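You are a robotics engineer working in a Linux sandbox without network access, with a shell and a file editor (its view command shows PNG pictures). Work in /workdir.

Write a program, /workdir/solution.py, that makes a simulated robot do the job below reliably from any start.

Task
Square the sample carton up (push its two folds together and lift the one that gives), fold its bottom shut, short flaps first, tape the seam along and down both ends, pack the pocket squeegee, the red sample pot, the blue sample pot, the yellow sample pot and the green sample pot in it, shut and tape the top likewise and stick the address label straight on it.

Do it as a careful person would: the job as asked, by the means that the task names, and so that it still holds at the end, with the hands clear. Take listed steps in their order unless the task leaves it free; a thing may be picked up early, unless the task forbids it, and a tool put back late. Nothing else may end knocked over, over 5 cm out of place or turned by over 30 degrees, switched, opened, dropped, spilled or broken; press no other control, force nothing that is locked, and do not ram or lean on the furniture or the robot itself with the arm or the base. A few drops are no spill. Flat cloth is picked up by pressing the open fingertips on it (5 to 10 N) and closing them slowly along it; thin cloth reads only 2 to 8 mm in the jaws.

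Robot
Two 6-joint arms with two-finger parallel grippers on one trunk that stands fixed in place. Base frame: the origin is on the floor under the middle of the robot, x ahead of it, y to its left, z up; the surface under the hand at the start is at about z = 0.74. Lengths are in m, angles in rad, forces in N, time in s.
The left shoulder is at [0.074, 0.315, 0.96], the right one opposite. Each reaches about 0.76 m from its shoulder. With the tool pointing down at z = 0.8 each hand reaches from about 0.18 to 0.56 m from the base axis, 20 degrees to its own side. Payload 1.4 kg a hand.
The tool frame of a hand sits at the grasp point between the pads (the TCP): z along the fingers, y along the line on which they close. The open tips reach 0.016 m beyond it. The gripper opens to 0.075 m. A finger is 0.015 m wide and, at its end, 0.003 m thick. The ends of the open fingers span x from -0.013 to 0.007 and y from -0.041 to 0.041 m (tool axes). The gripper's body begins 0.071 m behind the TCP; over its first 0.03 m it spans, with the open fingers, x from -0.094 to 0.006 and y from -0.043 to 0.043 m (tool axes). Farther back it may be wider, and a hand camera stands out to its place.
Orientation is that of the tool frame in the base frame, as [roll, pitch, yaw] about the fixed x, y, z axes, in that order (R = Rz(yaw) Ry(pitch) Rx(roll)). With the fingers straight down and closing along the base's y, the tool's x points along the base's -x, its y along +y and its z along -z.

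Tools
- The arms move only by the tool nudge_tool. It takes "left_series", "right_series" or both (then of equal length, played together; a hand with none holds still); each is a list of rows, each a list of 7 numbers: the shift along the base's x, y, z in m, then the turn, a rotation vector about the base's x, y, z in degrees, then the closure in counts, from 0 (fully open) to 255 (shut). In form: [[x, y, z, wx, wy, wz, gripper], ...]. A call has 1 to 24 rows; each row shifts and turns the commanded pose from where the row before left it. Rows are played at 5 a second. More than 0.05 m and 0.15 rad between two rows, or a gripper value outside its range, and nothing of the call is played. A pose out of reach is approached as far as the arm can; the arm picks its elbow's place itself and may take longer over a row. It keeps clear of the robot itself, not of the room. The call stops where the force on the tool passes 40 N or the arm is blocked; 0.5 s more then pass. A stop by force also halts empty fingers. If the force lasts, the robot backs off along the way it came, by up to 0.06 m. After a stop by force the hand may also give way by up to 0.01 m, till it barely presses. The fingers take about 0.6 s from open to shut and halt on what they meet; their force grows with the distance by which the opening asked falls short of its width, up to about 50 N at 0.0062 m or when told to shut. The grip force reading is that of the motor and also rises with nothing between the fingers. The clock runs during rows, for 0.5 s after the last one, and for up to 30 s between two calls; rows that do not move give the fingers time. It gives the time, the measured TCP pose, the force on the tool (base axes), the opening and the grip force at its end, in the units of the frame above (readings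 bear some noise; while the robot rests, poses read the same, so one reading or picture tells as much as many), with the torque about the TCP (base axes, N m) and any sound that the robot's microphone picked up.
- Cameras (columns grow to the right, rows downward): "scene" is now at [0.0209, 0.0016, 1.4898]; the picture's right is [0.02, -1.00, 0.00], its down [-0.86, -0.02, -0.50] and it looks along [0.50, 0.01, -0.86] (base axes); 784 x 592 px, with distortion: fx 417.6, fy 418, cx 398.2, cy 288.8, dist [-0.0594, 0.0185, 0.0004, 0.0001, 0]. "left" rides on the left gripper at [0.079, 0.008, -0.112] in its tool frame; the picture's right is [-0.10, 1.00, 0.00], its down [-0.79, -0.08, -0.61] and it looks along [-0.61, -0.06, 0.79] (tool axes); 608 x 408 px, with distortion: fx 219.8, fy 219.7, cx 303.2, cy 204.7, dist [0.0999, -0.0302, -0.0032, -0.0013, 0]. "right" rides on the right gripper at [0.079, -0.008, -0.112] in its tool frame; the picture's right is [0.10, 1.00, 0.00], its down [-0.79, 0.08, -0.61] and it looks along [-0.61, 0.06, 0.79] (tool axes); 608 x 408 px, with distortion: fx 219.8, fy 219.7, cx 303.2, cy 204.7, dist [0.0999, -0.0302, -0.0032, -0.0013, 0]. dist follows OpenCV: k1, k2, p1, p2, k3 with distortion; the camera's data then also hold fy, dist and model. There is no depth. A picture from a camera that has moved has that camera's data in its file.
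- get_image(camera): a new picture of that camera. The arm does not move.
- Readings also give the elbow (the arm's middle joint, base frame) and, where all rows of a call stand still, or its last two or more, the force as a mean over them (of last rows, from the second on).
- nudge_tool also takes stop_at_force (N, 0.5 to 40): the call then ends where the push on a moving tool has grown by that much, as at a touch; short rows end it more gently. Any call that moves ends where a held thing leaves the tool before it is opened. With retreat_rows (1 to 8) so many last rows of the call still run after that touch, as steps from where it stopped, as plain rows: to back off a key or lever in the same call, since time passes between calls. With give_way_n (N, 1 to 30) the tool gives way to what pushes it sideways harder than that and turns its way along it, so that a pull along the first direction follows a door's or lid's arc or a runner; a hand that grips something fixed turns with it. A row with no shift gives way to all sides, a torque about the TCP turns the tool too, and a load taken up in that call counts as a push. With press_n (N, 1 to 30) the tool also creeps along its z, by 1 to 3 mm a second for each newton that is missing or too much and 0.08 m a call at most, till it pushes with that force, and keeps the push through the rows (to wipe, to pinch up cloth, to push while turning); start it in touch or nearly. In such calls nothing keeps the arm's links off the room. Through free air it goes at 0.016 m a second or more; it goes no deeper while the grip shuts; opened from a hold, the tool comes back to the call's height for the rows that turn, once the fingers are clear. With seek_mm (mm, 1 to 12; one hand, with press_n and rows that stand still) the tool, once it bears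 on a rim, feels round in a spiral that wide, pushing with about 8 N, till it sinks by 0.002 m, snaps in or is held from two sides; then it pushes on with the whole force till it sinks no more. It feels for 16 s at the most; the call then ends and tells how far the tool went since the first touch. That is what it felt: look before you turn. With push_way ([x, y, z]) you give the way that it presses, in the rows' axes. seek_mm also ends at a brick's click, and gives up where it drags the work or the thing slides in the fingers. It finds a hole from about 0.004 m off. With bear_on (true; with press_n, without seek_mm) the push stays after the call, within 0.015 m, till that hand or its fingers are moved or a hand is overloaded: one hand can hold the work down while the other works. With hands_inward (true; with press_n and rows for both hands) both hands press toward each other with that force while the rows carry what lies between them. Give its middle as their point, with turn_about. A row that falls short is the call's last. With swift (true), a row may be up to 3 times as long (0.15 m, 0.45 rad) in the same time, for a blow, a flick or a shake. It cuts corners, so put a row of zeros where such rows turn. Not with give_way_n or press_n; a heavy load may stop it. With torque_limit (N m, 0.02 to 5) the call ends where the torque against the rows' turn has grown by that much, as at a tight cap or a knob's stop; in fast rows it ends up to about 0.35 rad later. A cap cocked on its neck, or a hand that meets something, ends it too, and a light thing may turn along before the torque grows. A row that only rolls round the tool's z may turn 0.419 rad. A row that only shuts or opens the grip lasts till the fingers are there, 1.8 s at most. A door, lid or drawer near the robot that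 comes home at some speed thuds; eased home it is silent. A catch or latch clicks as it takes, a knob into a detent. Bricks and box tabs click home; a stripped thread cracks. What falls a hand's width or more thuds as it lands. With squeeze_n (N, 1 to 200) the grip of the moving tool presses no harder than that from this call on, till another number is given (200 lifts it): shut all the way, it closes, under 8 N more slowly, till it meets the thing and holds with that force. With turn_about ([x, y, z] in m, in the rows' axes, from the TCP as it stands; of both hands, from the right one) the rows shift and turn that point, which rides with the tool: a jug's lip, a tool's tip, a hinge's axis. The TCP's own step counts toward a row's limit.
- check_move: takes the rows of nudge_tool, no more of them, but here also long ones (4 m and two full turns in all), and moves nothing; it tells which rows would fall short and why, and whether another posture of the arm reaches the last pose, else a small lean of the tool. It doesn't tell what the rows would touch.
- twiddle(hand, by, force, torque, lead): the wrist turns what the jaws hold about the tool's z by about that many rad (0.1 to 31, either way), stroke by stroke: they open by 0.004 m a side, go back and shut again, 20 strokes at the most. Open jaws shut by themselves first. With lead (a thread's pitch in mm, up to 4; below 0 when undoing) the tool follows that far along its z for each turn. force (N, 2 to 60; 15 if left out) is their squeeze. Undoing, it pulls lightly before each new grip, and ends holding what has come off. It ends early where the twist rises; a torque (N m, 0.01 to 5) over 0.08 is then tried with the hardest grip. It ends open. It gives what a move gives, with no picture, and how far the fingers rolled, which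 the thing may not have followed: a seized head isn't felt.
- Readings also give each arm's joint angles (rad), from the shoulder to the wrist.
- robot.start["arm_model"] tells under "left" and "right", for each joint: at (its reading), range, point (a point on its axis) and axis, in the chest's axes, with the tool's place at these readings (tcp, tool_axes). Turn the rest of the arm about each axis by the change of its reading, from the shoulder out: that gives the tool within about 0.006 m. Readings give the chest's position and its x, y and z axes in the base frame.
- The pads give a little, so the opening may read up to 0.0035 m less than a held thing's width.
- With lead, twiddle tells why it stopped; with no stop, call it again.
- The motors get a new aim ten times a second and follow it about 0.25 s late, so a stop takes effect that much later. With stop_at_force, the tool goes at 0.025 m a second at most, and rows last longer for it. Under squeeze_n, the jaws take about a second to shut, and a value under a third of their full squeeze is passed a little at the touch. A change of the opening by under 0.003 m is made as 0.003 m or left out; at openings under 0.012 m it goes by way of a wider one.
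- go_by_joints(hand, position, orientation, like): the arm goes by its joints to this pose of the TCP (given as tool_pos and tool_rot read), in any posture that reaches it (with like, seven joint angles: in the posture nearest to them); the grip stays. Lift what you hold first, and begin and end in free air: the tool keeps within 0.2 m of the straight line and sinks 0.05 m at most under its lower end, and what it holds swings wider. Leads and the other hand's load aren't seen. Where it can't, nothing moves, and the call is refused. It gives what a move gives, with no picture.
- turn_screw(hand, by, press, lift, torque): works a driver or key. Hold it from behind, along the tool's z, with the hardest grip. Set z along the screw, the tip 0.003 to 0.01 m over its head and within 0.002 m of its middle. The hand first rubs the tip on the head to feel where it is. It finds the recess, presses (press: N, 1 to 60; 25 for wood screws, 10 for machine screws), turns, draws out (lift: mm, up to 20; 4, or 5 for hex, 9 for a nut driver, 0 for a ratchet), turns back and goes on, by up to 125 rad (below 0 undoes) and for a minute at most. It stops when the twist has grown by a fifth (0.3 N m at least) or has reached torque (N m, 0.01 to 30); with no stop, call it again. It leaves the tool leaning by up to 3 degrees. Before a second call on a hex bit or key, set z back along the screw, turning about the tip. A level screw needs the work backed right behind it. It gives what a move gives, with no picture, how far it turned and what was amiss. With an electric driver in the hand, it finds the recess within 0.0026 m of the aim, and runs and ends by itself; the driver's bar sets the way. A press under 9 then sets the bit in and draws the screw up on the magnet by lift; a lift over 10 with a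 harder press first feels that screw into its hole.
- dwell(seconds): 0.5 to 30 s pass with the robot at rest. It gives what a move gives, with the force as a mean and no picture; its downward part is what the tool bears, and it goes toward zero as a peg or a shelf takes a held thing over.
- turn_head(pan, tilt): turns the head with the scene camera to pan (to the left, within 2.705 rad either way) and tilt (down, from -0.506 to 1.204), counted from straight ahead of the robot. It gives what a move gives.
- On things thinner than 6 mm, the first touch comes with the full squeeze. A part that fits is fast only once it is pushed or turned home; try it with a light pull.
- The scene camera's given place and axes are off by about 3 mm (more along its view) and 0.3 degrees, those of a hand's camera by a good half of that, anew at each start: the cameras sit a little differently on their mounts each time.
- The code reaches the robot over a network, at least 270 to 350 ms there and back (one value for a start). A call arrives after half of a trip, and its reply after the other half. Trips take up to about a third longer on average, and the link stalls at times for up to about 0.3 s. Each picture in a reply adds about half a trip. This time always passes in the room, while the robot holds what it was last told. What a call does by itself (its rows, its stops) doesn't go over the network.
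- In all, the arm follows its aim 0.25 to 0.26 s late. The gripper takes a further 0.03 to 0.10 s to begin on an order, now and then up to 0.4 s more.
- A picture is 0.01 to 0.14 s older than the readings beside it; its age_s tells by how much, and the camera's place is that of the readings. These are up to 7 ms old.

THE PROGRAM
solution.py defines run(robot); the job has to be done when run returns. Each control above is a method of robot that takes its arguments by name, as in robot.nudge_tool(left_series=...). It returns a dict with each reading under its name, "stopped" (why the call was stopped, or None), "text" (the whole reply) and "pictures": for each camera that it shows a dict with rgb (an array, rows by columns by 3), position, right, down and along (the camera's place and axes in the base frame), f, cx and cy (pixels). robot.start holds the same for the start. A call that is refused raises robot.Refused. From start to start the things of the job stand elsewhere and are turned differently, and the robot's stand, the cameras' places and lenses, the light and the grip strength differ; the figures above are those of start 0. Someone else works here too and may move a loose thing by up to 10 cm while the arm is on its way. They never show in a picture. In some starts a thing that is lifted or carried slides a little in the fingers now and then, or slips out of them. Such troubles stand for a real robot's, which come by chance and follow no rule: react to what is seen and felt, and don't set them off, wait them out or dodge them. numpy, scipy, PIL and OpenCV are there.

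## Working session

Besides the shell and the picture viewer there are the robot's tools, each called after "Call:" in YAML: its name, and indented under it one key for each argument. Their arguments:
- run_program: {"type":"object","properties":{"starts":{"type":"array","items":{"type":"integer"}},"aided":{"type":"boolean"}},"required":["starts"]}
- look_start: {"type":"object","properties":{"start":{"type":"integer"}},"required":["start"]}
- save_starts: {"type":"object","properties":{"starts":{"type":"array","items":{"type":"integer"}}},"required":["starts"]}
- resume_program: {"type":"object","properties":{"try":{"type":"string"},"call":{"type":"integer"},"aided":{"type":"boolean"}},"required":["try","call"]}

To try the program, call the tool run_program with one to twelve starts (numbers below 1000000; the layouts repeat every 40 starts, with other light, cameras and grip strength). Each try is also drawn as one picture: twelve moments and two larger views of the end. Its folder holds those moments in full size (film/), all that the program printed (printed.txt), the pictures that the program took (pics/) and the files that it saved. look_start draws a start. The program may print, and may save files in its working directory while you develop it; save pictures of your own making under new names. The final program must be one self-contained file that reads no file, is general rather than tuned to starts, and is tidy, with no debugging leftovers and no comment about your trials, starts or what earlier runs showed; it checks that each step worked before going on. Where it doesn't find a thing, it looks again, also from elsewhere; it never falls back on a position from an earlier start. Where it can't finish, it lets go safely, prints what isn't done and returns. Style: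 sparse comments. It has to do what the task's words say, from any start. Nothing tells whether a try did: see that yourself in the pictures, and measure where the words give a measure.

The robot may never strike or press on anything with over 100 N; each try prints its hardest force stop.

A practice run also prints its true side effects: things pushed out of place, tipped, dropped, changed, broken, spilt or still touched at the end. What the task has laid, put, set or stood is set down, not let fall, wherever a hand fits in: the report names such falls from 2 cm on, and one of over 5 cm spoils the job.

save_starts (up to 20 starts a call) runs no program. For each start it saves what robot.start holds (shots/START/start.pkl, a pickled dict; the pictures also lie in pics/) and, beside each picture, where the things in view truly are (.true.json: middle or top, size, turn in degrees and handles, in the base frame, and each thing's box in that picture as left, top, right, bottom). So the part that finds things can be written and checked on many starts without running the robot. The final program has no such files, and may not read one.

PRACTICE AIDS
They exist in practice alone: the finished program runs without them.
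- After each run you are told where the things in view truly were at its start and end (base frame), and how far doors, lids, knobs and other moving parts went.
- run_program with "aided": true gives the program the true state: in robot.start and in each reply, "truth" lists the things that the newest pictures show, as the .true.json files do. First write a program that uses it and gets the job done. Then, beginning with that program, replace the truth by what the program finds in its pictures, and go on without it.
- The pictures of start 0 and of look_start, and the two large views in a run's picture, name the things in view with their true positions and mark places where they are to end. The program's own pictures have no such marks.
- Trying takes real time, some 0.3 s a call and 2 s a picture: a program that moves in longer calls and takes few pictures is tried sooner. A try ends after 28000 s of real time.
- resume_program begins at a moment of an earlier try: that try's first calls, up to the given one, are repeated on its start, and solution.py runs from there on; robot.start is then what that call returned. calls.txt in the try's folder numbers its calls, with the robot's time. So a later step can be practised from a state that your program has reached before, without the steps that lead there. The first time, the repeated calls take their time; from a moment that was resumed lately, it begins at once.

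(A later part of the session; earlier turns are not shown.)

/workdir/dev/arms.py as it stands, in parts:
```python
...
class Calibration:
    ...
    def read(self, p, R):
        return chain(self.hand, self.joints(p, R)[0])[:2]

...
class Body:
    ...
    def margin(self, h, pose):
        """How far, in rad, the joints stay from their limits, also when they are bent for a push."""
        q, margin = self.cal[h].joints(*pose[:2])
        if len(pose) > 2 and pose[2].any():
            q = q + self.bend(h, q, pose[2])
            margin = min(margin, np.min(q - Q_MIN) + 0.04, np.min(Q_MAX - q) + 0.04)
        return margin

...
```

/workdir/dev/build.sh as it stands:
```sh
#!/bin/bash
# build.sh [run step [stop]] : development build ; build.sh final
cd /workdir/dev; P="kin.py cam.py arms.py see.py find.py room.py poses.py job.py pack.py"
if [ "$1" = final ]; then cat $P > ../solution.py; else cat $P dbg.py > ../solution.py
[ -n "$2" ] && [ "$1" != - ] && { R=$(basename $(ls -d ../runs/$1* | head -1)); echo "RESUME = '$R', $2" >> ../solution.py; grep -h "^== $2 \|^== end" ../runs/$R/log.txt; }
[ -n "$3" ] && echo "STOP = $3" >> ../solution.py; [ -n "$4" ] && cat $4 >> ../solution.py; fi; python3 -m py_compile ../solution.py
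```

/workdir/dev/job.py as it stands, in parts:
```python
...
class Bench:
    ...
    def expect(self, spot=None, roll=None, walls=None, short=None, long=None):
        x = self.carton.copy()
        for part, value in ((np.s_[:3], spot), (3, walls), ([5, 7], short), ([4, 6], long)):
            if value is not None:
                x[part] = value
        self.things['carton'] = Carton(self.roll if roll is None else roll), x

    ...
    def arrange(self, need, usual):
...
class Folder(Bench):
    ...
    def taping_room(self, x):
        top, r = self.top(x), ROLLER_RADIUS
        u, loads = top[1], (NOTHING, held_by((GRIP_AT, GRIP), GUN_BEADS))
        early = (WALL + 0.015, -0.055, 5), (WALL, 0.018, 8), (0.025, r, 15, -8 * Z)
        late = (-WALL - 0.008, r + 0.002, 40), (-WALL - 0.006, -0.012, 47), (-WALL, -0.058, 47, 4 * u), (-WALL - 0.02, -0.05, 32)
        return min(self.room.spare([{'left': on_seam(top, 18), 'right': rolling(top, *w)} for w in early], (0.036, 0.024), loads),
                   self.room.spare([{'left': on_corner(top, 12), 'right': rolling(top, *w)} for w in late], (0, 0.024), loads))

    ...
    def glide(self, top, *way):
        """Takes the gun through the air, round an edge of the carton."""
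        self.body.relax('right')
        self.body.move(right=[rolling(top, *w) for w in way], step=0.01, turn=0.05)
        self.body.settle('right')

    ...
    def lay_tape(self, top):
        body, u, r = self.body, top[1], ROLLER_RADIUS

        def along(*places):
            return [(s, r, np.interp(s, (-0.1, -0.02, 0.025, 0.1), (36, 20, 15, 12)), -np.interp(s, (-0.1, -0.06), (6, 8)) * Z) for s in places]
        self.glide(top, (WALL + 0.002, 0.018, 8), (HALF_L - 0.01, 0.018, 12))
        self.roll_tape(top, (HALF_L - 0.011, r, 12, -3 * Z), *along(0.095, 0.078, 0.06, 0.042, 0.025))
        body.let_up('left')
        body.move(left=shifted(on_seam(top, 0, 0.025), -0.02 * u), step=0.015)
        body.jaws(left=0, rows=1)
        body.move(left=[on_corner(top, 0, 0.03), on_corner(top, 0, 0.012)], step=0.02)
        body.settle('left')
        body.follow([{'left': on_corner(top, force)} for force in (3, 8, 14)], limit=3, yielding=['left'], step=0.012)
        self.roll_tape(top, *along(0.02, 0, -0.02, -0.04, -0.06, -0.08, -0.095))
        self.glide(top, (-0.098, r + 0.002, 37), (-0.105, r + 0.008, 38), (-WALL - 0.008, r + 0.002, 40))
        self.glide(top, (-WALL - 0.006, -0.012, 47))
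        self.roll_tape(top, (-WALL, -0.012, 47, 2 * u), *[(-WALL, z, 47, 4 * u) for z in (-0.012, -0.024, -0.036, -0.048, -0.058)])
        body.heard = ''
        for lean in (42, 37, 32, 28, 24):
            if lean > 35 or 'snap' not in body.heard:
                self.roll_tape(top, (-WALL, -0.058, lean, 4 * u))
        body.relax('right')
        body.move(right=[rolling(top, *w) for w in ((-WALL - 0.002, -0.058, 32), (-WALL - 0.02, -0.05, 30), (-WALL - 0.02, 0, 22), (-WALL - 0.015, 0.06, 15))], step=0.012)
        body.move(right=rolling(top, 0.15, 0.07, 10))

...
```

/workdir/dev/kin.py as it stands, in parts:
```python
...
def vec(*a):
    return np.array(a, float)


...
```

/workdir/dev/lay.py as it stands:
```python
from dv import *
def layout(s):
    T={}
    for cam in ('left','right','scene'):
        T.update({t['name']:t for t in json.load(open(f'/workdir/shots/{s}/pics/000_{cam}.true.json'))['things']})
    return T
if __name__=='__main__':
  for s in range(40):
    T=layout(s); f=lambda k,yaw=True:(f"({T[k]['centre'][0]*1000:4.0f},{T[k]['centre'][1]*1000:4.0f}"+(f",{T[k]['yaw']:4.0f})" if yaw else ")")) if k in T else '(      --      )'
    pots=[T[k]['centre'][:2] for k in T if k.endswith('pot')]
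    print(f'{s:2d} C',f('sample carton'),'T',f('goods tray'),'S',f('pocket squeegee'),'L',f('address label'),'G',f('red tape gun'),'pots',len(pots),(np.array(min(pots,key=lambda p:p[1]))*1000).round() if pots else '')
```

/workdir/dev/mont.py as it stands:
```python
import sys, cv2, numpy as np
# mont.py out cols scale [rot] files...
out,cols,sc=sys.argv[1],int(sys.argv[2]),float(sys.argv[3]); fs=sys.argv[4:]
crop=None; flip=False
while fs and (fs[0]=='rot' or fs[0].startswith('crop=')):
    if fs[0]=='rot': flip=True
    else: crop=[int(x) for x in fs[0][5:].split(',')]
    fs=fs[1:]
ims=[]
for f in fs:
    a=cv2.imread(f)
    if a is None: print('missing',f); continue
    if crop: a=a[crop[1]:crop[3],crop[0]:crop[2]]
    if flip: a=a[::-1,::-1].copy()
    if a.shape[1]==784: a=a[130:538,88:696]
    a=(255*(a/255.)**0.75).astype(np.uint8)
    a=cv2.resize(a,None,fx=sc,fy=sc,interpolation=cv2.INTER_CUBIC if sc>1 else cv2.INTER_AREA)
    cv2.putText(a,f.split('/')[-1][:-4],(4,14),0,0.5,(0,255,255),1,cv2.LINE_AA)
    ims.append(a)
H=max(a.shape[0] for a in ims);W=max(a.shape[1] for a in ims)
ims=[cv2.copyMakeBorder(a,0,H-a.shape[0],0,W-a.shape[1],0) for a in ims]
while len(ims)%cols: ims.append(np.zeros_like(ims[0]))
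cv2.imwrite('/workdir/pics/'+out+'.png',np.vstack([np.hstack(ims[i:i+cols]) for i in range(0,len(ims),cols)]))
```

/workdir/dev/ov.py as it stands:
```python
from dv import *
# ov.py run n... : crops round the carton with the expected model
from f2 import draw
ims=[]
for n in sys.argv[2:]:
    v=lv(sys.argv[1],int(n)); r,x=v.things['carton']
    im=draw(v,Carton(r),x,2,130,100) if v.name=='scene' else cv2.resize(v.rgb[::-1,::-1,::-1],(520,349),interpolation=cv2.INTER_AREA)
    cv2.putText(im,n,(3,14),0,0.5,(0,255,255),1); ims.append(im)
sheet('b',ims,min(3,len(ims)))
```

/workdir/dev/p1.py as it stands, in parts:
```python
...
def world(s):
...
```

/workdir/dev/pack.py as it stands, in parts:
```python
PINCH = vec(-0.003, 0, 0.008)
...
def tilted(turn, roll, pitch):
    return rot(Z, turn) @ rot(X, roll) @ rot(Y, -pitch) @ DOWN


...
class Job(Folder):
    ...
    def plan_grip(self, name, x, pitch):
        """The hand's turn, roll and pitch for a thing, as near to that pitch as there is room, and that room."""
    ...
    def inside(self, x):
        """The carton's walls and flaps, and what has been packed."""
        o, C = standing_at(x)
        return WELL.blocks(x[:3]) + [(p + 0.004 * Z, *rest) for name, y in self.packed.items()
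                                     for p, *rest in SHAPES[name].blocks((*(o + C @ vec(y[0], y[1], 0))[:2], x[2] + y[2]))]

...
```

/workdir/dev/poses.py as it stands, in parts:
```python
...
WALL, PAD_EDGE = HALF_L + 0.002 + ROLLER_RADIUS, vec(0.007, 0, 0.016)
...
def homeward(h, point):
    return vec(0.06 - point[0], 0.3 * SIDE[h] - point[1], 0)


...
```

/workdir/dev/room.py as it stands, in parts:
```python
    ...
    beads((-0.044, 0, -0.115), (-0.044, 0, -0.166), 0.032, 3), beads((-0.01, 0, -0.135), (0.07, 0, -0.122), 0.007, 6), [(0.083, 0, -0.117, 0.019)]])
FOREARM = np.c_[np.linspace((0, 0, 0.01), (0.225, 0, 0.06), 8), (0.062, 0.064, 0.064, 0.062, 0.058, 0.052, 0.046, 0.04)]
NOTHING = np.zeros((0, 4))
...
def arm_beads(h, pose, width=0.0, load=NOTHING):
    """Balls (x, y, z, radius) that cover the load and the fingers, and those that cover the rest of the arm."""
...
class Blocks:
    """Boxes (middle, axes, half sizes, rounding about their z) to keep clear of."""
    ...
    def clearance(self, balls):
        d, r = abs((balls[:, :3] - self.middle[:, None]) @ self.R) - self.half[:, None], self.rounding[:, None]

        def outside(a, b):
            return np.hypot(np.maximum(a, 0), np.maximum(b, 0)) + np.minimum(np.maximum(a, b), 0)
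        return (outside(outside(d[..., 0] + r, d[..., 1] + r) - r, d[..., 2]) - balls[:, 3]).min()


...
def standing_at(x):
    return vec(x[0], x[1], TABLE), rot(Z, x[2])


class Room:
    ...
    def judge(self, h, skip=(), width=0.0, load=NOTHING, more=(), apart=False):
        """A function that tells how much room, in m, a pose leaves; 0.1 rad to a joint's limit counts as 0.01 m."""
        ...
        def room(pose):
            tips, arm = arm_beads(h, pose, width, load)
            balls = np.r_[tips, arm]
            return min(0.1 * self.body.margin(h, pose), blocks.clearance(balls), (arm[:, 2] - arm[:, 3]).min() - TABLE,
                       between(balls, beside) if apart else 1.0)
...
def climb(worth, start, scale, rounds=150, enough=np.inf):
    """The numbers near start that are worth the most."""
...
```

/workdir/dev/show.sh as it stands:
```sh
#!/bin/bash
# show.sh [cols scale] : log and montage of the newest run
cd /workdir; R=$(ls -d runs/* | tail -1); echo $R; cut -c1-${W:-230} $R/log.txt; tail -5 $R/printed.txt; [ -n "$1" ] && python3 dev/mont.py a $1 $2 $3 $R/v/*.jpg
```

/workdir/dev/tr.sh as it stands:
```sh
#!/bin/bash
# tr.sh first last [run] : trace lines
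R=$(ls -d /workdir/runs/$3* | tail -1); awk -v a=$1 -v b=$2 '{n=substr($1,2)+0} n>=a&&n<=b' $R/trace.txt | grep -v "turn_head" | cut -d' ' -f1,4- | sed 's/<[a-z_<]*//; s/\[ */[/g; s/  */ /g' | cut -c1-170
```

```bash
cd /workdir/dev; ./show.sh
```

```text
runs/060_start16
== 5 tape the bottom call 271 t=645 real 0
  #285 see_carton [439 -130 -53.3 88.7 63 88 53 88] 0.81  | T Fb=53 rb=92
  arranged [439 -130 -53.3] need 10 stand 22
  #295 hover gun [405 -556 6.9] err [-2 -1 -0.1] [0.95]
  #298 see_carton [439 -130 -53.3 88.7 63 88 53 88] 0.78  | T Fb=53 rb=92
  #312 see_carton [439 -129 -53.4 88.7 90 88 90 88] 0.82  | T bb=90 Fb=90 lb=91 lw=88 rb=92
  #351 nudge_tool ['the left forearm leant on something, up to 5 N']
  #352 nudge_tool ['the left forearm leant on something, up to 5 N']
  #360 nudge_tool ['heard: snap']
  #378 see_carton [445 -129 -50.6 88.7 90 88 90 88] 0.73  | T Fb=90 rb=92 rw=88
  taped 1.0
  taped 1.0
== 6 lay it on its side call 378 t=846 real 296
  #392 see_carton [410 -58 -91.0 88.7 90 90 90 90] 0.68  | T rb=92 rw=88
  arranged [410 -58 -91.0] need 23 stand 51
  #404 see_carton [411 -55 -90.8 88.7 0 0 0 0] 0.87  | T rw=88
== 7 stand it upright call 404 t=908 real 360
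  #417 see_carton [414 -87 -91.3 88.7 0 0 0 0] 0.89  | T rw=88
  arranged [414 -87 -91.3] need 11 stand 74
  #429 see_carton [415 -61 -90.8 88.7 0 0 0 0] 0.73  | T rw=88
== end call 429 t=965 real 416
```

```bash
cd /workdir/dev; ./tr.sh 305 362 060 | cut -c1-170 | sed 's/<tape//' | awk 'NR<20 || NR>42'
```

```text
#305 hold_seam t=715 | l [409 -89 968] lag [-3 4 1] 1d F [0 0 2] w70 | r [350 -584 881] lag [-3 -5 -2] 1d F [0 0 -6] w22 
#306 hold_seam t=716 | l [407 -91 955] lag [-4 2 -2] 1d F [-3 4 2] w70 | r [350 -584 881] lag [-3 -5 -2] 1d F [1 -1 -6] w22 
#307 hold_seam t=718 | l [408 -89 942] lag [-4 4 -5] 2d F [1 -1 8] w69 | r [350 -584 881] lag [-3 -5 -2] 1d F [0 0 -4] w22 
#308 hold_seam t=720 | l [406 -89 930] lag [-6 4 -7] 2d F [2 -1 15] w69 | r [350 -584 881] lag [-3 -5 -2] 1d F [0 0 -4] w22 
#309 hold_seam t=722 | l [407 -89 930] lag [-5 4 -7] 2d F [0 0 13] w37 | r [350 -584 881] lag [-3 -5 -2] 1d F [0 0 -6] w22 
#310 hold_seam t=724 | l [404 -87 925] lag [-8 6 -10] 2d F [0 -1 19] w37 | r [350 -584 881] lag [-3 -5 -2] 1d F [0 -1 -5] w22 
#311 hold_seam t=725 | l [403 -88 925] lag [-1 -1 0] 0d F [2 -1 18] w37 | r [350 -584 881] lag [-3 -5 -2] 1d F [0 0 -4] w22 
#313 start_tape t=730 | l [403 -88 925] lag [-1 -1 0] 0d F [1 -2 20] w37 | r [465 -468 1028] lag [-72 -217 -137] 102d F [-3 1 -8] w22 
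#314 start_tape t=734 | l [403 -88 925] lag [-1 -1 0] 1d F [1 -2 19] w37 | r [531 -253 1166] lag [-6 -2 1] 1d F [-6 0 -8] w22 
#315 glide t=736 | l [403 -88 925] lag [-1 -1 0] 1d F [1 -1 18] w37 | r [529 -248 1065] lag [-3 -4 6] 0d F [1 -1 -2] w22 
#316 glide t=738 | l [403 -88 925] lag [-1 -1 0] 1d F [0 -1 18] w37 | r [533 -244 1057] lag [1 0 -2] 0d F [0 -1 -3] w22 
#317 glide t=739 | l [403 -88 925] lag [-1 -1 0] 1d F [0 -1 18] w37 | r [533 -243 1058] lag [1 1 -1] 0d F [5 -2 -2] w22 
#318 roll_tape t=740 | l [402 -88 925] lag [-1 -1 0] 1d F [0 0 19] w37 | r [524 -236 1056] lag [-1 -2 -3] 1d F [4 -3 -3] w22 
#319 start_tape t=742 | l [405 -89 928] lag [1 -2 2] 1d F [-4 4 18] w37 | r [524 -231 1055] lag [-1 3 -4] 1d F [6 -3 -1] w22 
#320 roll_tape t=744 | l [405 -89 928] lag [1 -2 2] 1d F [-3 4 18] w37 | r [523 -231 1062] lag [-2 3 -8] 1d F [5 -5 -7] w22 
#321 roll_tape t=745 | l [405 -89 928] lag [1 -2 2] 1d F [-4 4 18] w37 | r [522 -231 1079] lag [-3 4 -3] 1d F [3 -5 -6] w22 RIP
#322 roll_tape t=746 | l [405 -89 928] lag [1 -2 2] 1d F [-3 3 18] w37 | r [520 -231 1092] lag [-5 4 -2] 0d F [3 -4 -6] w22 RIP
#323 roll_tape t=748 | l [405 -89 928] lag [1 -2 2] 1d F [-4 5 18] w37 | r [521 -230 1104] lag [-4 4 0] 0d F [1 -5 -9] w22 RIP
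#324 start_tape t=750 | l [403 -87 925] lag [0 0 0] 1d F [1 -2 18] w36 | r [523 -237 1107] lag [-3 -1 -1] 1d F [-5 0 -7] w22 
#348 roll_tape t=790 | l [442 -27 924] lag [-3 0 -4] 1d F [1 1 15] w0 | r [336 21 1110] lag [1 1 2] 0d F [0 -5 -1] w22 
#349 glide t=793 | l [442 -27 924] lag [-3 0 -4] 1d F [1 0 15] w0 | r [305 56 1103] lag [-2 -3 1] 1d F [0 -3 -6] w22 
#350 glide t=794 | l [442 -27 924] lag [-3 0 -4] 1d F [1 0 15] w0 | r [307 55 1103] lag [1 -4 1] 1d F [-5 -10 -8] w22 
#351 glide t=795 | l [443 -27 925] lag [-3 1 -4] 1d F [1 0 15] w0 | r [306 57 1104] lag [0 -2 2] 1d F [-1 -6 -6] w22 
#352 glide t=797 | l [443 -27 924] lag [-3 0 -4] 1d F [1 0 14] w0 | r [295 74 1068] lag [-1 0 5] 1d F [0 0 -2] w22 
#353 glide t=798 | l [443 -27 924] lag [-3 0 -4] 1d F [2 0 15] w0 | r [296 73 1063] lag [0 -1 0] 0d F [0 -2 -5] w22 
#354 roll_tape t=800 | l [443 -27 924] lag [-3 0 -4] 1d F [0 0 15] w0 | r [298 69 1063] lag [-1 0 0] 0d F [-2 7 -3] w22 
#355 roll_tape t=801 | l [443 -27 925] lag [-3 0 -4] 1d F [1 0 14] w0 | r [299 68 1062] lag [-1 -1 -1] 0d F [-2 4 -4] w22 RIP
#356 roll_tape t=802 | l [443 -27 925] lag [-3 0 -4] 1d F [1 -1 14] w0 | r [301 67 1055] lag [2 -2 4] 1d F [-3 2 -3] w22 RIP
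#357 roll_tape t=803 | l [443 -27 925] lag [-3 0 -4] 1d F [2 0 14] w0 | r [301 68 1039] lag [2 -1 1] 0d F [-2 3 -2] w22 RIP
#358 roll_tape t=805 | l [443 -27 925] lag [-3 0 -4] 1d F [2 -1 14] w0 | r [300 68 1027] lag [0 -2 0] 0d F [-1 3 -2] w22 
#359 roll_tape t=806 | l [443 -27 925] lag [-3 0 -4] 1d F [1 0 14] w0 | r [300 68 1014] lag [0 -1 -2] 0d F [-2 3 -2] w22 
#360 roll_tape t=807 | l [443 -27 925] lag [-3 0 -4] 1d F [1 0 14] w0 | r [307 58 1024] lag [0 0 -3] 1d F [-1 5 -5] w22 
#361 roll_tape t=809 | l [445 -26 925] lag [-1 1 -4] 1d F [-5 0 14] w0 | r [318 44 1036] lag [1 -2 1] 1d F [-1 4 -3] w22 
#362 lay_tape t=813 | l [444 -27 924] lag [-2 0 -4] 1d F [-2 1 14] w0 | r [349 -1 1175] lag [-2 -1 1] 1d F [1 5 -1] w22 
```

View /workdir/runs/060_start16/film.png

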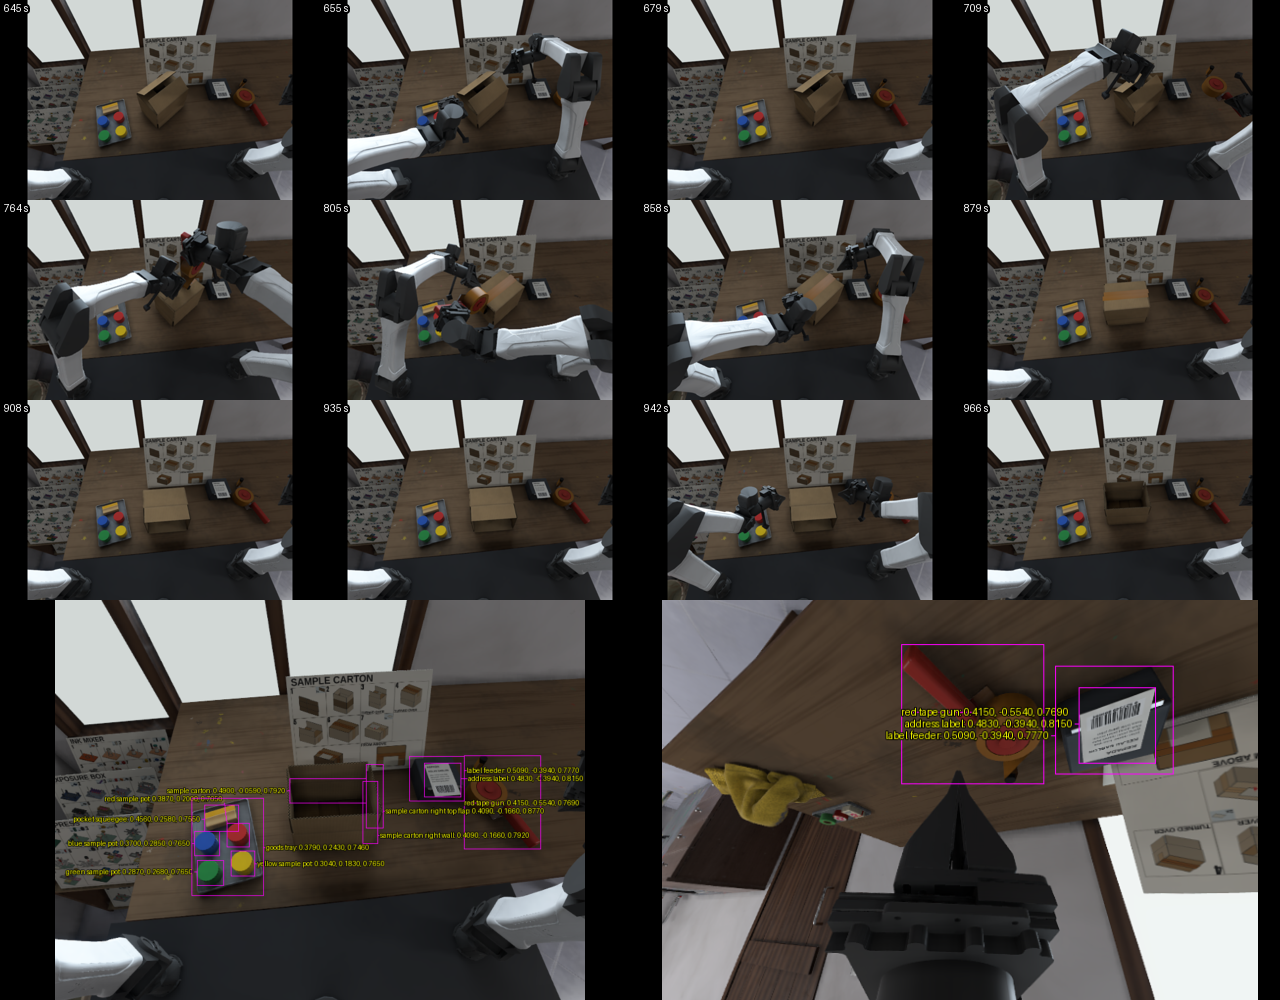

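```bash
cd /workdir/dev; python3 - <<'E'
s=open('room.py').read()
s=s.replace("(0.062, 0.064, 0.064, 0.062, 0.058, 0.052, 0.046, 0.04)","(0.066, 0.07, 0.07, 0.068, 0.062, 0.054, 0.046, 0.04)")
open('room.py','w').write(s)
s=open('job.py').read()
s=s.replace("(36, 20, 15, 12))","(32, 20, 15, 12))").replace("(-0.098, r + 0.002, 37), (-0.105, r + 0.008, 38), (-WALL - 0.008, r + 0.002, 40))","(-0.098, r + 0.002, 32), (-0.105, r + 0.008, 32), (-WALL - 0.008, r + 0.002, 33))")
s=s.replace("self.glide(top, (-WALL - 0.006, -0.012, 47))","self.glide(top, (-WALL - 0.008, -0.002, 38), (-WALL - 0.006, -0.012, 45))")
s=s.replace("(-WALL, -0.012, 47, 2 * u), *[(-WALL, z, 47, 4 * u) for z in (-0.012, -0.024, -0.036, -0.048, -0.058)])","(-WALL, -0.012, 46, 2 * u), *[(-WALL, z, 47, 4 * u) for z in (-0.014, -0.024, -0.036, -0.048, -0.058)])")
s=s.replace("late = (-WALL - 0.008, r + 0.002, 40), (-WALL - 0.006, -0.012, 47)","late = (-WALL - 0.008, r + 0.002, 33), (-WALL - 0.006, -0.012, 45)")
open('job.py','w').write(s)
E
python3 p2.py 16; ./build.sh 060 8 13
```

```text
16 90 [  0.442  -0.134 -52.554] f0l.j3:-8 f0r.j4:5 l1.arms:9 clamp:12 stand:13 e2.arms:22 f0r.poster:24
16 270 [  0.419  -0.13  -54.619] clamp:1 l2r.slab:3 f0l.poster:16 e2.arms:22 l3r.slab:25 l1r.slab:26 stand:28
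== end call 429 t=965 real 416
```

Call:
resume_program:
  try: "060_start16"
  call: 429
  aided: true

```text
start 16: the program ran to its end; ended at 1258 s after 153 calls; force stops 0; side effects: none; picture: runs/061_start16/film.png
truly, at the start (base frame, m): sample carton middle [0.407, -0.03, 0.742], turned -85.0 degrees; pocket squeegee middle [0.456, 0.258, 0.755], turned 105.0 degrees; sample carton inside top [0.363, -0.034, 0.818], turned -85.0 degrees; red sample pot middle [0.387, 0.2, 0.765], turned 90.0 degrees; blue sample pot middle [0.37, 0.285, 0.765], turned 99.0 degrees; yellow sample pot middle [0.304, 0.183, 0.765], turned 108.0 degrees; green sample pot middle [0.287, 0.268, 0.765], turned 117.0 degrees; address label middle [0.483, -0.394, 0.815], turned -91.0 degrees; sample carton front bottom flap middle [0.319, -0.038, 0.742], turned to 0.0 degrees (shut 90.0, open 0.0); sample carton left bottom flap middle [0.32, -0.007, 0.748], turned to 0.0 degrees (shut 90.0, open 0.0); sample carton back bottom flap middle [0.331, -0.187, 0.751], turned to 0.0 degrees (shut 90.0, open 0.0); goods tray middle [0.379, 0.243, 0.746], turned 102.0 degrees; sample carton left wall middle [0.405, 0.0, 0.748], turned to 2.0 degrees (shut 90.0, open 0.0); sample carton back wall middle [0.419, -0.18, 0.751], turned to 178.0 degrees (shut 90.0, open 0.0); sample carton left top flap middle [0.49, 0.006, 0.748], turned to 0.0 degrees (shut 90.0, open 0.0); sample carton front top flap middle [0.496, -0.023, 0.742], turned to 0.0 degrees (shut 90.0, open 0.0)
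truly, at the end (base frame, m): sample carton middle [0.472, 0.018, 0.792], turned -67.0 degrees; pocket squeegee middle [0.39, 0.004, 0.759], turned -45.0 degrees; sample carton inside top [0.402, -0.011, 0.748], turned -67.0 degrees; red sample pot middle [0.47, -0.069, 0.768], turned 44.0 degrees; blue sample pot middle [0.395, -0.096, 0.768], turned 33.0 degrees; yellow sample pot middle [0.458, -0.02, 0.79], turned 83.0 degrees; green sample pot middle [0.369, -0.049, 0.771], turned 77.0 degrees; address label middle [0.483, -0.394, 0.815], turned -91.0 degrees; red tape gun middle [0.415, -0.554, 0.769], turned 14.0 degrees; label feeder middle [0.509, -0.394, 0.777], turned -91.0 degrees; goods tray middle [0.379, 0.242, 0.746], turned 102.0 degrees
truly, parts that move: sample carton front bottom flap turns from 90 (shut) to 0 (open) degrees: 0 at the start, 0 to 90.4 on the way, 90.1 at the end; sample carton left bottom flap turns from 90 (shut) to 0 (open) degrees: 0 at the start, 0 to 90.9 on the way, 89.9 at the end; sample carton back bottom flap turns from 90 (shut) to 0 (open) degrees: 0 at the start, 0 to 90.4 on the way, 90.2 at the end; sample carton left wall turns from 90 (shut) to 0 (open) degrees: 2 at the start, 2 to 87.6 on the way, 87.6 at the end; sample carton back wall turns from 90 (shut) to 0 (open) degrees: 178 at the start, 92.4 to 178 on the way, 92.4 at the end; sample carton left top flap turns from 90 (shut) to 0 (open) degrees: 0 at the start, -1.5 to 1.3 on the way, -1.4 at the end; sample carton front top flap turns from 90 (shut) to 0 (open) degrees: 0 at the start, -2.6 to 2.1 on the way, -1.5 at the end; sample carton right bottom flap turns from 90 (shut) to 0 (open) degrees: 91.7 at the start, 89.9 to 91.7 on the way, 89.9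 at the end
```

```bash
cd /workdir/dev; W=330 ./show.sh
```

```text
runs/061_start16
== 8 pack the squeegee call 429 t=965 real 321
  #440 see_carton [386 -2 -74.3 88.7 0 0 0 0] 0.75  | T 
  arranged [386 -2 -74.3] need 47 stand 26
  grip squeegee [102.  14.  -0.] room 5
  #448 hover squeegee [450 258 104.1] err [-6 0 -0.9] [0.98]
  grip squeegee [17.  0.  2.] room 21
  #465 hover squeegee [333 377 20.7] err [-6 1 0.7] [0.92]
  release [-26 1 22.7] hand [28. 11. 10.] room [4, 7, 7, 11, 14, 18, 22, 22, 22, 26, 16]
  #480 see_carton [396 4 -69.3 88.7 0 0 0 0] 0.74  | T 
  put_in True [0.85] {'squeegee': ('[-23 -6 22.1]', '[-20 -4 758.0 4.0]')}
== 9 pack the red pot call 481 t=1064 real 409
  arranged [396 4 -69.3] need 47 stand 17
  grip red [-10.   0.  42.] room 13
  #487 hover red [383 201 0.0] err [-4 1 -0.0] [0.94]
  release [76 39 11.0] hand [12. 12. 44.] room [2, 5, 8, 11, 11, 13, 14, 14, 15, 19, 29]
  #491 in_place [397 0 -72.2 88.7 0 0 0 0] 0.72  | T [393   2 792] -70.0 bw=92 Fb=90 lw=88 rb=90 rw=88
  #503 see_carton [399 -3 -67.2 88.7 0 0 0 0] 0.71  | T 
  put_in True [1.12] {'squeegee': ('[-23 -6 22.1]', '[-19 -4 758.0 4.0]'), 'red': ('[76 37 11.0]', '[78 37 768.0 0.0]')}
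== 10 pack the blue pot call 504 t=1108 real 454
  arranged [399 -3 -67.2] need 42 stand 22
  grip blue [-10.   0.  42.] room 13
  #511 hover blue [365 285 0.0] err [-5 -0 -0.0] [0.82]
  release [75 -39 -11.3] hand [-12. -14.  43.] room [2, 5, 8, 11, 12, 12, 14, 14, 14, 18, 29]
  #515 in_place [401 -7 -70.3 88.7 0 0 0 0] 0.68  | T [397  -5 792] -68.2 bw=92 Fb=90 lw=88 rb=90 rw=88
  #527 see_carton [406 -8 -69.5 88.7 0 0 0 0] 0.73  | T 
  put_in True [0.0] {'squeegee': ('[-23 -6 22.1]', '[-21 -4 758.0 4.0]'), 'red': ('[76 37 11.0]', '[77 37 768.0 0.0]'), 'blue': ('[75 -39 -11.3]', '[70 -42 768.0 0.0]')}
== 11 pack the yellow pot call 528 t=1152 real 502
  arranged [406 -8 -69.5] need 34 stand 31
  grip yellow [-30.   0.   6.] room 18
  #536 hover yellow [299 184 0.0] err [-5 1 -0.0] [1.0]
  release [28 31 0.1] hand [ 1. 10. 11.] room [-7, -4, 2, 4, 5, 9, 11, 14, 16, 15, 14]
  #540 in_place [371 -23 -69.7 88.7 0 0 0 0] 0.57  | T [404  -9 792] -70.4 bw=92 Fb=90 lb=90 lw=88 rb=90 rw=88
  #542 see_carton [406 -8 -69.4 88.7 0 0 0 0] 0.69  | T 
  release [28 31 0.1] hand [ 1. 10. 11.] room [-7, -4, 2, 4, 5, 9, 11, 14, 16, 15, 15]
  #544 in_place [410 -15 -74.1 88.7 0 0 0 0] 0.76  | T [404  -9 792] -70.4 bw=92 Fb=90 lb=90 lw=88 rb=90 rw=88
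  #556 see_carton [405 -13 -67.1 88.7 0 0 0 0] 0.73  | T 
  put_in True [0.84] {'squeegee': ('[-23 -6 22.1]', '[-22 -3 758.0 5.0]'), 'red': ('[76 37 11.0]', '[77 38 768.0 0.0]'), 'blue': ('[75 -39 -11.3]', '[70 -40 768.0 0.0]'), 'yellow': ('[15 45 0.1]', '[26 46 786.0 65.0]')}
== 12 pack the green pot call 557 t=1212 real 568
  arranged [405 -13 -67.1] need 32 stand 33
  grip green [-30.   0.   6.] room 8
  #565 hover green [281 268 0.0] err [-6 0 -0.0] [0.99]
  release [20 -36 -1.3] hand [ -2. -12.   8.] room [1, 4, 7, 10, 13, 15, 15, 14, 15, 15, 14]
  #581 see_carton [405 -12 -66.2 88.7 0 0 0 0] 0.72  | T 
  put_in True [0.99] {'squeegee': ('[-23 -6 22.1]', '[-21 -7 759.0 17.0]'), 'red': ('[76 37 11.0]', '[78 36 768.0 0.0]'), 'blue': ('[75 -39 -11.3]', '[73 -43 768.0 0.0]'), 'yellow': ('[15 45 0.1]', '[29 45 790.0 62.0]'), 'green': ('[19 -53 -1.3]', '[19 -48 771.0 11.0]')}
== end call 582 t=1258 real 611
```

```bash
cd /workdir/dev; python3 ov.py 061 477 500 524 553 578 581 2>&1 | tail -3; ls ../runs/061_start16/v | tr '\n' ' '; ./tr.sh 467 479 061 | cut -c1-100;  ./tr.sh 541 553 061 | cut -c1-100
```

```text
    f=glob.glob(f'/workdir/runs/{run}*/v/{n:04d}_*.pkl')[0]
      ~~~~~~~~~~~~~~~~~~~~~~~~~~~~~~~~~~~~~~~~~~~~~~~~~~^^^
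IndexError: list index out of range
0432_scene.pkl 0440_scene.pkl 0443_left.pkl 0460_left.pkl 0469_scene.pkl 0478_left.pkl 0480_scene.pkl 0484_left.pkl 0491_scene.pkl 0501_left.pkl 0503_scene.pkl 0507_left.pkl 0515_scene.pkl 0525_left.pkl 0527_scene.pkl 0531_left.pkl 0540_scene.pkl 0542_scene.pkl 0544_scene.pkl 0554_left.pkl 0556_scene.pkl 0560_left.pkl 0569_scene.pkl 0579_left.pkl 0581_scene.pkl #467 rise t=1036 | l [359 389 838] lag [-2 1 -6] 0d F [2 0 -2] w54 
#468 put_in t=1040 | l [390 4 970] lag [-3 -1 -1] 0d F [-6 8 -5] w54 
#470 descend t=1044 | l [393 3 878] lag [0 -1 2] 0d F [0 0 0] w54 
#471 descend t=1045 | l [392 5 875] lag [-1 0 -1] 0d F [1 -1 0] w54 
#472 descend t=1046 | l [392 5 875] lag [-1 1 -2] 0d F [-2 2 -1] w54 
#473 descend t=1047 | l [399 3 819] lag [0 2 0] 1d F [1 -1 0] w54 
#474 descend t=1048 | l [398 1 818] lag [0 -1 -1] 0d F [3 -3 0] w54 
#475 put_in t=1051 | l [398 3 780] lag [1 -1 -1] 0d F [2 -3 -1] w54 
#476 release t=1052 | l [397 3 780] lag [1 -1 -1] 0d F [1 -2 0] w62 
#477 put_in t=1055 | l [391 5 972] lag [-2 0 1] 0d F [0 3 -2] w62 
#479 park t=1061 
#541 park t=1180 
#543 put_in t=1187 | l [434 -17 981] lag [-2 1 -2] 1d F [-6 6 -5] w52 
#545 descend t=1191 | l [437 -14 882] lag [-2 3 -5] 1d F [4 -4 1] w52 
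#546 descend t=1192 | l [440 -18 889] lag [1 -1 1] 0d F [-3 3 -2] w52 
#547 descend t=1193 | l [440 -18 889] lag [1 -1 1] 0d F [0 -1 0] w52 
#548 descend t=1194 | l [441 -22 842] lag [2 -5 12] 2d F [4 -4 3] w52 
#549 descend t=1196 | l [442 -22 842] lag [3 -5 11] 2d F [0 -1 2] w52 
#550 descend t=1196 | l [442 -23 840] lag [3 -6 10] 2d F [-4 2 6] w52 
#551 put_in t=1199 | l [453 -39 830] lag [10 -18 38] 5d F [-7 3 13] w52 
#552 release t=1201 | l [456 -42 828] lag [13 -21 36] 6d F [-6 2 9] w62 
#553 put_in t=1204 | l [438 -14 969] lag [2 4 -13] 2d F [-3 3 -3] w62 
```

```bash
cd /workdir/dev; python3 ov.py 061 478 501 554 579 544 581
```

```text
(no output)
```

View /workdir/pics/b.png

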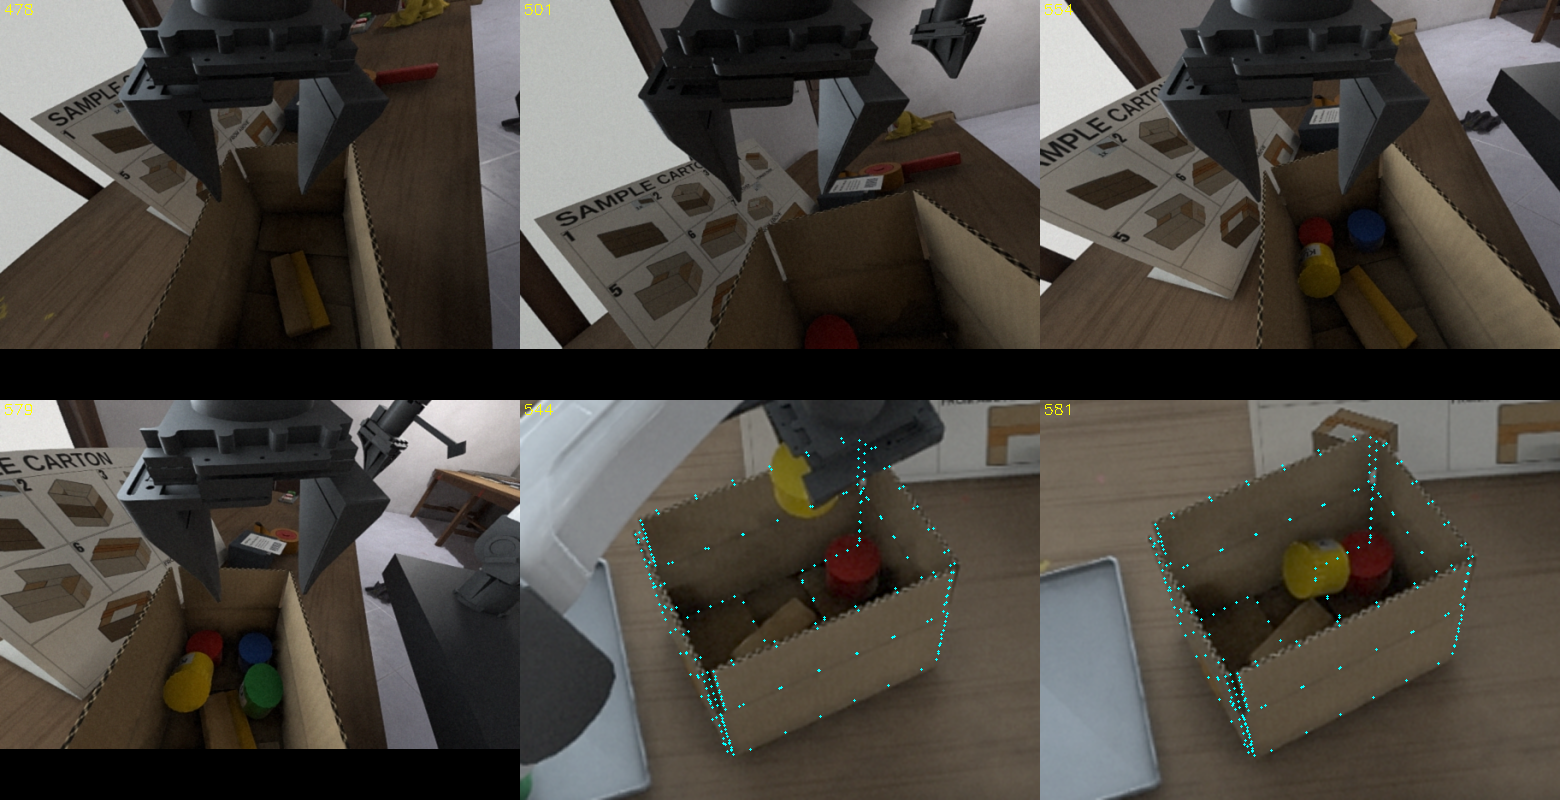

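```bash
cd /workdir/dev; export OMP_NUM_THREADS=1 OPENBLAS_NUM_THREADS=1; cat > p3.py <<'E'
from p1 import *
j=world(16); j.expect((.386,-.002,-74.3),270,89)
for spot in ((.386,-.002,-74.3),(.36,0,-60),(.405,-.02,-62),(.363,-.066,-76),(.413,-.025,-74),(.4,.03,-45)):
  j.expect(spot); x=j.carton; o,C=standing_at(x); around=j.inside(x); room=j.room.judge('left',['carton'],.061,more=around); B=Blocks(around)
  out=[]
  for pitch in (5,0,-5,-10,-15,-20):
    best=None
    for roll in (-20,-15,-10,-5,0,5,10,15,20):
      for s in np.arange(-.05,.02,.002):
        R=C@tilted(0,roll,pitch); p=o+C@vec(s,0,.02)-R@PINCH
        if room((p,R))>.004:
            if best is None or (s+abs(roll)*1e-5)<best[0]: best=(s+abs(roll)*1e-5,roll)
            break
    out.append(f'{pitch}:'+(f'{best[0]*1000:.0f}/{best[1]}' if best else '-'))
  print(spot,f'r={np.linalg.norm(homeward("left",o)):.3f}',*out)
R=C@tilted(0,0,-10); p=o+C@vec(-.02,0,.02)-R@PINCH
for b in np.concatenate(arm_beads('left',(p,R),.061)):
    if B.clearance(b[None])<.006: print(((b[:3]-p)@R).round(3),b[3],(C.T@(b[:3]-o)).round(3),round(B.clearance(b[None]),4))
E
python3 p3.py
```

```text
(0.386, -0.002, -74.3) r=0.444 5:- 0:- -5:- -10:- -15:- -20:-
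(0.36, 0, -60) r=0.424 5:- 0:- -5:- -10:- -15:- -20:-
(0.405, -0.02, -62) r=0.471 5:- 0:- -5:- -10:- -15:- -20:-
(0.363, -0.066, -76) r=0.475 5:- 0:- -5:- -10:- -15:- -20:-
(0.413, -0.025, -74) r=0.480 5:- 0:- -5:- -10:- -15:- -20:-
(0.4, 0.03, -45) r=0.434 5:- 0:- -5:- -10:- -15:- -20:-
[ 0.083 -0.    -0.117] 0.019 [-0.083 -0.     0.158] 0.0025
[-0.081  0.004 -0.166] 0.04 [0.087 0.004 0.178] -0.0224
[-0.119  0.008 -0.166] 0.04 [0.124 0.008 0.172] -0.0484
```

```bash
cd /workdir/dev; export OMP_NUM_THREADS=1 OPENBLAS_NUM_THREADS=1; cat > p4.py <<'E'
from p1 import *
for s in map(int,sys.argv[1:]):
    j=world(s); j.carry=j.slide=lambda spot:j.expect(spot)
    j.expect((.41,-.06,-90),270,90); j.arrange(j.packing_room,(.36,-.04,-62)); out=f'{s:2d}'
    for name,pitch in (('squeegee',8),('red',7),('blue',7),('yellow',42),('green',42)):
        if name not in j.things: out+=' ?'; continue
        x=j.things[name][1]; d,r=j.plan_grip(name,x,pitch); j.things.pop(name)
        out+=f' |{name[0]} r{np.linalg.norm(homeward("left",x))*1000:.0f} {d[0]:.0f},{d[1]:.0f},{d[2]:.0f}:{r*1000:.0f}'
    print(out,flush=True)
E
(python3 p4.py $(seq 0 19) > /tmp/a.txt & python3 p4.py $(seq 20 39) > /tmp/b.txt; wait); cat /tmp/a.txt /tmp/b.txt
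```

```text
 0 |s r463 -23,7,8:5 |r r455 -10,0,7:18 |b r381 10,0,7:18 |y r422 -10,0,42:13 |g r341 -10,0,42:13
 1 |s r364 40,7,6:6 |r r419 10,0,7:15 |b r336 10,0,7:16 |y r447 10,0,42:13 |g r371 10,0,42:13
 2 |s r368 111,0,9:6 |r r302 -10,0,7:18 |b r285 10,0,7:16 |y r224 -50,0,42:13 |g r200 70,0,42:11
 3 |s r470 9,0,8:6 |r r410 -10,0,7:19 |b r496 -10,0,7:18 |y r407 10,0,42:13 |g r492 10,0,42:13
 4 |s r459 -52,7,6:5 |r r429 -10,0,7:19 |b r370 -10,0,7:16 |y r375 -30,0,42:13 |g r308 -10,0,42:15
 5 |s r596 -56,11,30:6 |r r549 9,0,14:8 |b r506 10,0,7:16 |y r481 -10,0,42:13 |g r431 10,0,42:13
 6 |s r467 92,0,8:6 |r r401 -10,0,7:15 |b r383 -10,0,7:16 |y r321 -30,0,42:12 |g r298 -10,0,42:13
 7 |s r398 -25,7,8:5 |r r377 10,0,7:19 |b r311 10,0,7:17 |y r335 -10,0,42:13 |g r259 -10,0,42:9
 8 |s r497 -4,1,8:5 |r r418 -10,0,7:19 |b r494 -10,0,7:19 |y r381 -10,0,42:13 |g r463 -10,0,42:13
 9 |s r455 -101,0,8:6 |r r543 12,0,12:6 |b r521 30,0,7:8 |y r624 10,0,42:13 |g r606 -10,0,42:13
10 |s r590 -19,10,27:5 |r r588 -5,0,23:8 |b r512 10,0,7:19 |y r556 -10,0,42:13 |g r475 -10,0,42:13
11 |s r292 -28,0,8:6 |r r287 10,0,7:15 |b r361 -10,0,7:16 |y r341 10,0,42:16 |g r407 10,0,42:15
12 |s r404 53,7,6:6 |r r489 10,0,7:14 |b r432 -10,0,7:16 |y r552 -10,0,42:12 |g r501 -10,0,42:14
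13 |s r347 -85,0,9:6 |r r415 -10,0,7:16 |b r436 -10,0,7:16 |y r499 -10,0,42:13 |g r517 -10,0,42:13
14 |s r380 -126,0,9:6 |r r469 -10,0,7:18 |b r436 -30,0,7:13 |y r547 -10,0,42:13 |g r518 -30,0,42:13
15 |s r377 17,0,8:6 |r r292 -30,0,7:17 |b r360 -10,0,7:19 |y r243 -50,0,42:14 |g r323 -10,0,42:13
16 |s r398 -255,0,8:6 |r r342 -10,0,7:14 |b r310 -10,0,7:16 |y r271 -30,0,42:9 |g r229 -50,0,42:13
17 |s r642 -31,5,46:4 |r r599 -7,0,25:7 |b r552 13,0,14:7 |y r533 -10,0,42:14 |g r479 10,0,42:13
18 |s r623 -66,4,51:3 |r r554 -27,0,15:8 |b r539 -9,-0,12:11 |y r472 -10,0,42:13 |g r455 -10,0,42:13
19 |s r304 -10,6,7:5 |r r332 -10,0,7:19 |b r247 -10,0,7:7 |y r340 -30,0,42:13 |g r257 -50,0,42:10
20 |s r425 65,7,8:5 |r r511 10,0,7:17 |b r454 10,0,7:16 |y r574 10,0,42:13 |g r524 -10,0,42:14
21 |s r469 -21,7,8:5 |r r482 -10,0,7:18 |b r399 -10,0,7:19 |y r468 -30,0,42:13 |g r382 -30,0,42:13
22 |s r500 45,0,8:6 |r r417 10,0,7:20 |b r488 10,0,7:20 |y r371 10,0,42:13 |g r450 10,0,42:13
23 |s r534 53,-0,18:6 |r r445 -10,0,7:15 |b r495 10,0,7:19 |y r374 -10,0,42:13 |g r433 10,0,42:14
24 |s r340 41,0,8:6 |r r255 -10,0,7:16 |b r324 10,0,7:20 |y r208 70,0,42:14 |g r289 30,0,42:13
25 |s r432 -35,7,7:5 |r r419 -10,0,7:20 |b r348 -10,0,7:20 |y r382 -30,0,42:13 |g r302 -10,0,42:13
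26 |s r532 -15,-0,17:6 |r r493 -10,0,7:19 |b r578 -25,1,20:6 |y r510 -10,0,42:13 |g r593 -10,0,42:13
27 |s r408 70,7,8:5 |r r496 10,0,7:18 |b r450 10,0,7:17 |y r566 10,0,42:12 |g r526 -10,0,42:13
28 |s r434 -14,7,8:5 |r r444 -10,0,7:18 |b r362 -10,0,7:18 |y r426 -10,0,42:13 |g r341 -10,0,42:13
29 |s r498 59,0,9:6 |r r412 -30,0,7:13 |b r432 -10,0,7:17 |y r328 -30,0,42:13 |g r352 -10,0,42:14
30 |s r453 74,0,8:6 |r r368 -10,0,7:16 |b r387 -10,0,7:16 |y r284 -10,0,42:13 |g r308 10,0,42:14
31 |s r415 33,0,8:6 |r r334 -10,0,7:17 |b r411 10,0,7:19 |y r299 10,0,42:13 |g r382 10,0,42:13
32 |s r374 -16,0,8:6 |r r366 10,0,7:14 |b r442 10,0,7:14 |y r415 30,0,42:16 |g r483 10,0,42:13
33 |s r322 -53,0,8:6 |r r386 30,0,7:16 |b r411 10,0,7:17 |y r470 30,0,42:13 |g r491 10,0,42:14
34 |s r406 22,0,8:6 |r r329 -10,0,7:20 |b r407 -10,0,7:20 |y r300 10,0,42:13 |g r384 10,0,42:13
35 |s r415 61,0,8:6 |r r325 -10,0,7:16 |b r368 10,0,7:18 |y r249 -30,0,42:11 |g r302 10,0,42:15
36 |s r456 52,0,9:6 |r r366 -10,0,7:15 |b r407 -10,0,7:18 |y r290 -10,0,42:14 |g r339 -10,0,42:15
37 |s r526 91,0,9:6 |r r459 -10,0,7:16 |b r442 -10,0,7:16 |y r379 -30,0,42:12 |g r357 -10,0,42:13
38 |s r442 85,0,8:6 |r r355 10,0,7:16 |b r382 10,0,7:17 |y r272 10,0,42:12 |g r307 30,0,42:16
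39 |s r430 31,7,8:6 |r r503 -10,0,7:14 |b r429 -10,0,7:14 |y r548 -10,0,42:14 |g r482 -10,0,42:12
```

```bash
cd /workdir/dev; export OMP_NUM_THREADS=1 OPENBLAS_NUM_THREADS=1; cat > p5.py <<'E'
from p1 import *
j=world(16); j.expect((.386,-.002,-70),270,89); x=j.carton; o,C=standing_at(x); B=Blocks(j.inside(x))
def pose(s,w,z,turn,roll,pitch):
    R=C@tilted(turn,roll,pitch); return o+C@vec(s,w,z)-R@PINCH,R
def room(*a,width=.062): return B.clearance(np.concatenate(arm_beads('left',pose(*a),width)))
for z,w,ss in ((.02,0,(.0,.01,.02,.03,.04)),(.045,0,(0,.005,.01,.015,.02,.03,.045,.06,.075)),(.043,.034,(.005,.01,.015,.02,.03,.045,.06,.075,.08)),(.043,-.034,(.01,.015,.045,.075)),(.09,.034,(.015,.075)),(.09,0,(.02,.06)),(.13,0,(.02,.06)),(.13,.034,(.015,.075))):
    for s in ss:
        d=(0,w*400,s*550)
        for size in (1,.4): d=climb(lambda d:room(s,w,z,*d)-.00003*(abs(d[0])+abs(d[1])),d,size*vec(5,5,6),150)
        print(z,w,s,d.round(),f'{room(s,w,z,*d)*1000:.0f} m{j.body.margin("left",pose(s,w,z,*d)):.2f}')
E
python3 p5.py
```

```text
0.02 0 0.0 [20.  8.  9.] -7 m0.87
0.02 0 0.01 [15.  8. 11.] -5 m0.93
0.02 0 0.02 [15.  7. 14.] -1 m0.97
0.02 0 0.03 [13.  8. 17.] 3 m1.07
0.02 0 0.04 [ 2.  9. 18.] 5 m1.11
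0.045 0 0 [18. 11.  4.] 4 m0.65
0.045 0 0.005 [13.  9.  3.] 5 m0.63
0.045 0 0.01 [0. 7. 2.] 5 m0.62
0.045 0 0.015 [-2. -0.  5.] 5 m0.58
0.045 0 0.02 [-0. -0.  7.] 5 m0.64
0.045 0 0.03 [-0. -1. 12.] 5 m0.76
0.045 0 0.045 [ 0. -0. 21.] 6 m0.97
0.045 0 0.06 [-20.   6.  33.] 12 m1.17
0.045 0 0.075 [-0.  0. 40.] 15 m1.24
0.043 0.034 0.005 [ 7. 18.  3.] 2 m0.74
0.043 0.034 0.01 [ 3. 16.  3.] 4 m0.74
0.043 0.034 0.015 [ 0. 16.  5.] 5 m0.77
0.043 0.034 0.02 [ 1. 24.  8.] 4 m0.96
0.043 0.034 0.03 [ 0. 18. 13.] 5 m1.00
0.043 0.034 0.045 [ 3. 21. 22.] 5 m1.27
0.043 0.034 0.06 [12. 18. 35.] 6 m1.28
0.043 0.034 0.075 [15. 16. 45.] 6 m1.18
0.043 0.034 0.08 [11. 12. 45.] 6 m1.20
0.043 -0.034 0.01 [  0. -10.   5.] -1 m0.55
0.043 -0.034 0.015 [ -2. -11.   7.] -0 m0.56
0.043 -0.034 0.045 [ -2. -17.  21.] 5 m0.81
0.043 -0.034 0.075 [-13. -14.  43.] 6 m0.89
0.09 0.034 0.015 [ 2. 25.  7.] 6 m0.81
0.09 0.034 0.075 [ 8. 31. 41.] 6 m1.18
0.09 0 0.02 [-0.  0.  8.] 11 m0.54
0.09 0 0.06 [-1.  4. 26.] 13 m1.01
0.13 0 0.02 [0. 0. 0.] 23 m0.12
0.13 0 0.06 [-1.  2. 27.] 19 m0.88
0.13 0.034 0.015 [ 7. 40. 11.] 10 m0.90
0.13 0.034 0.075 [ 3. 36. 35.] 7 m1.21
```

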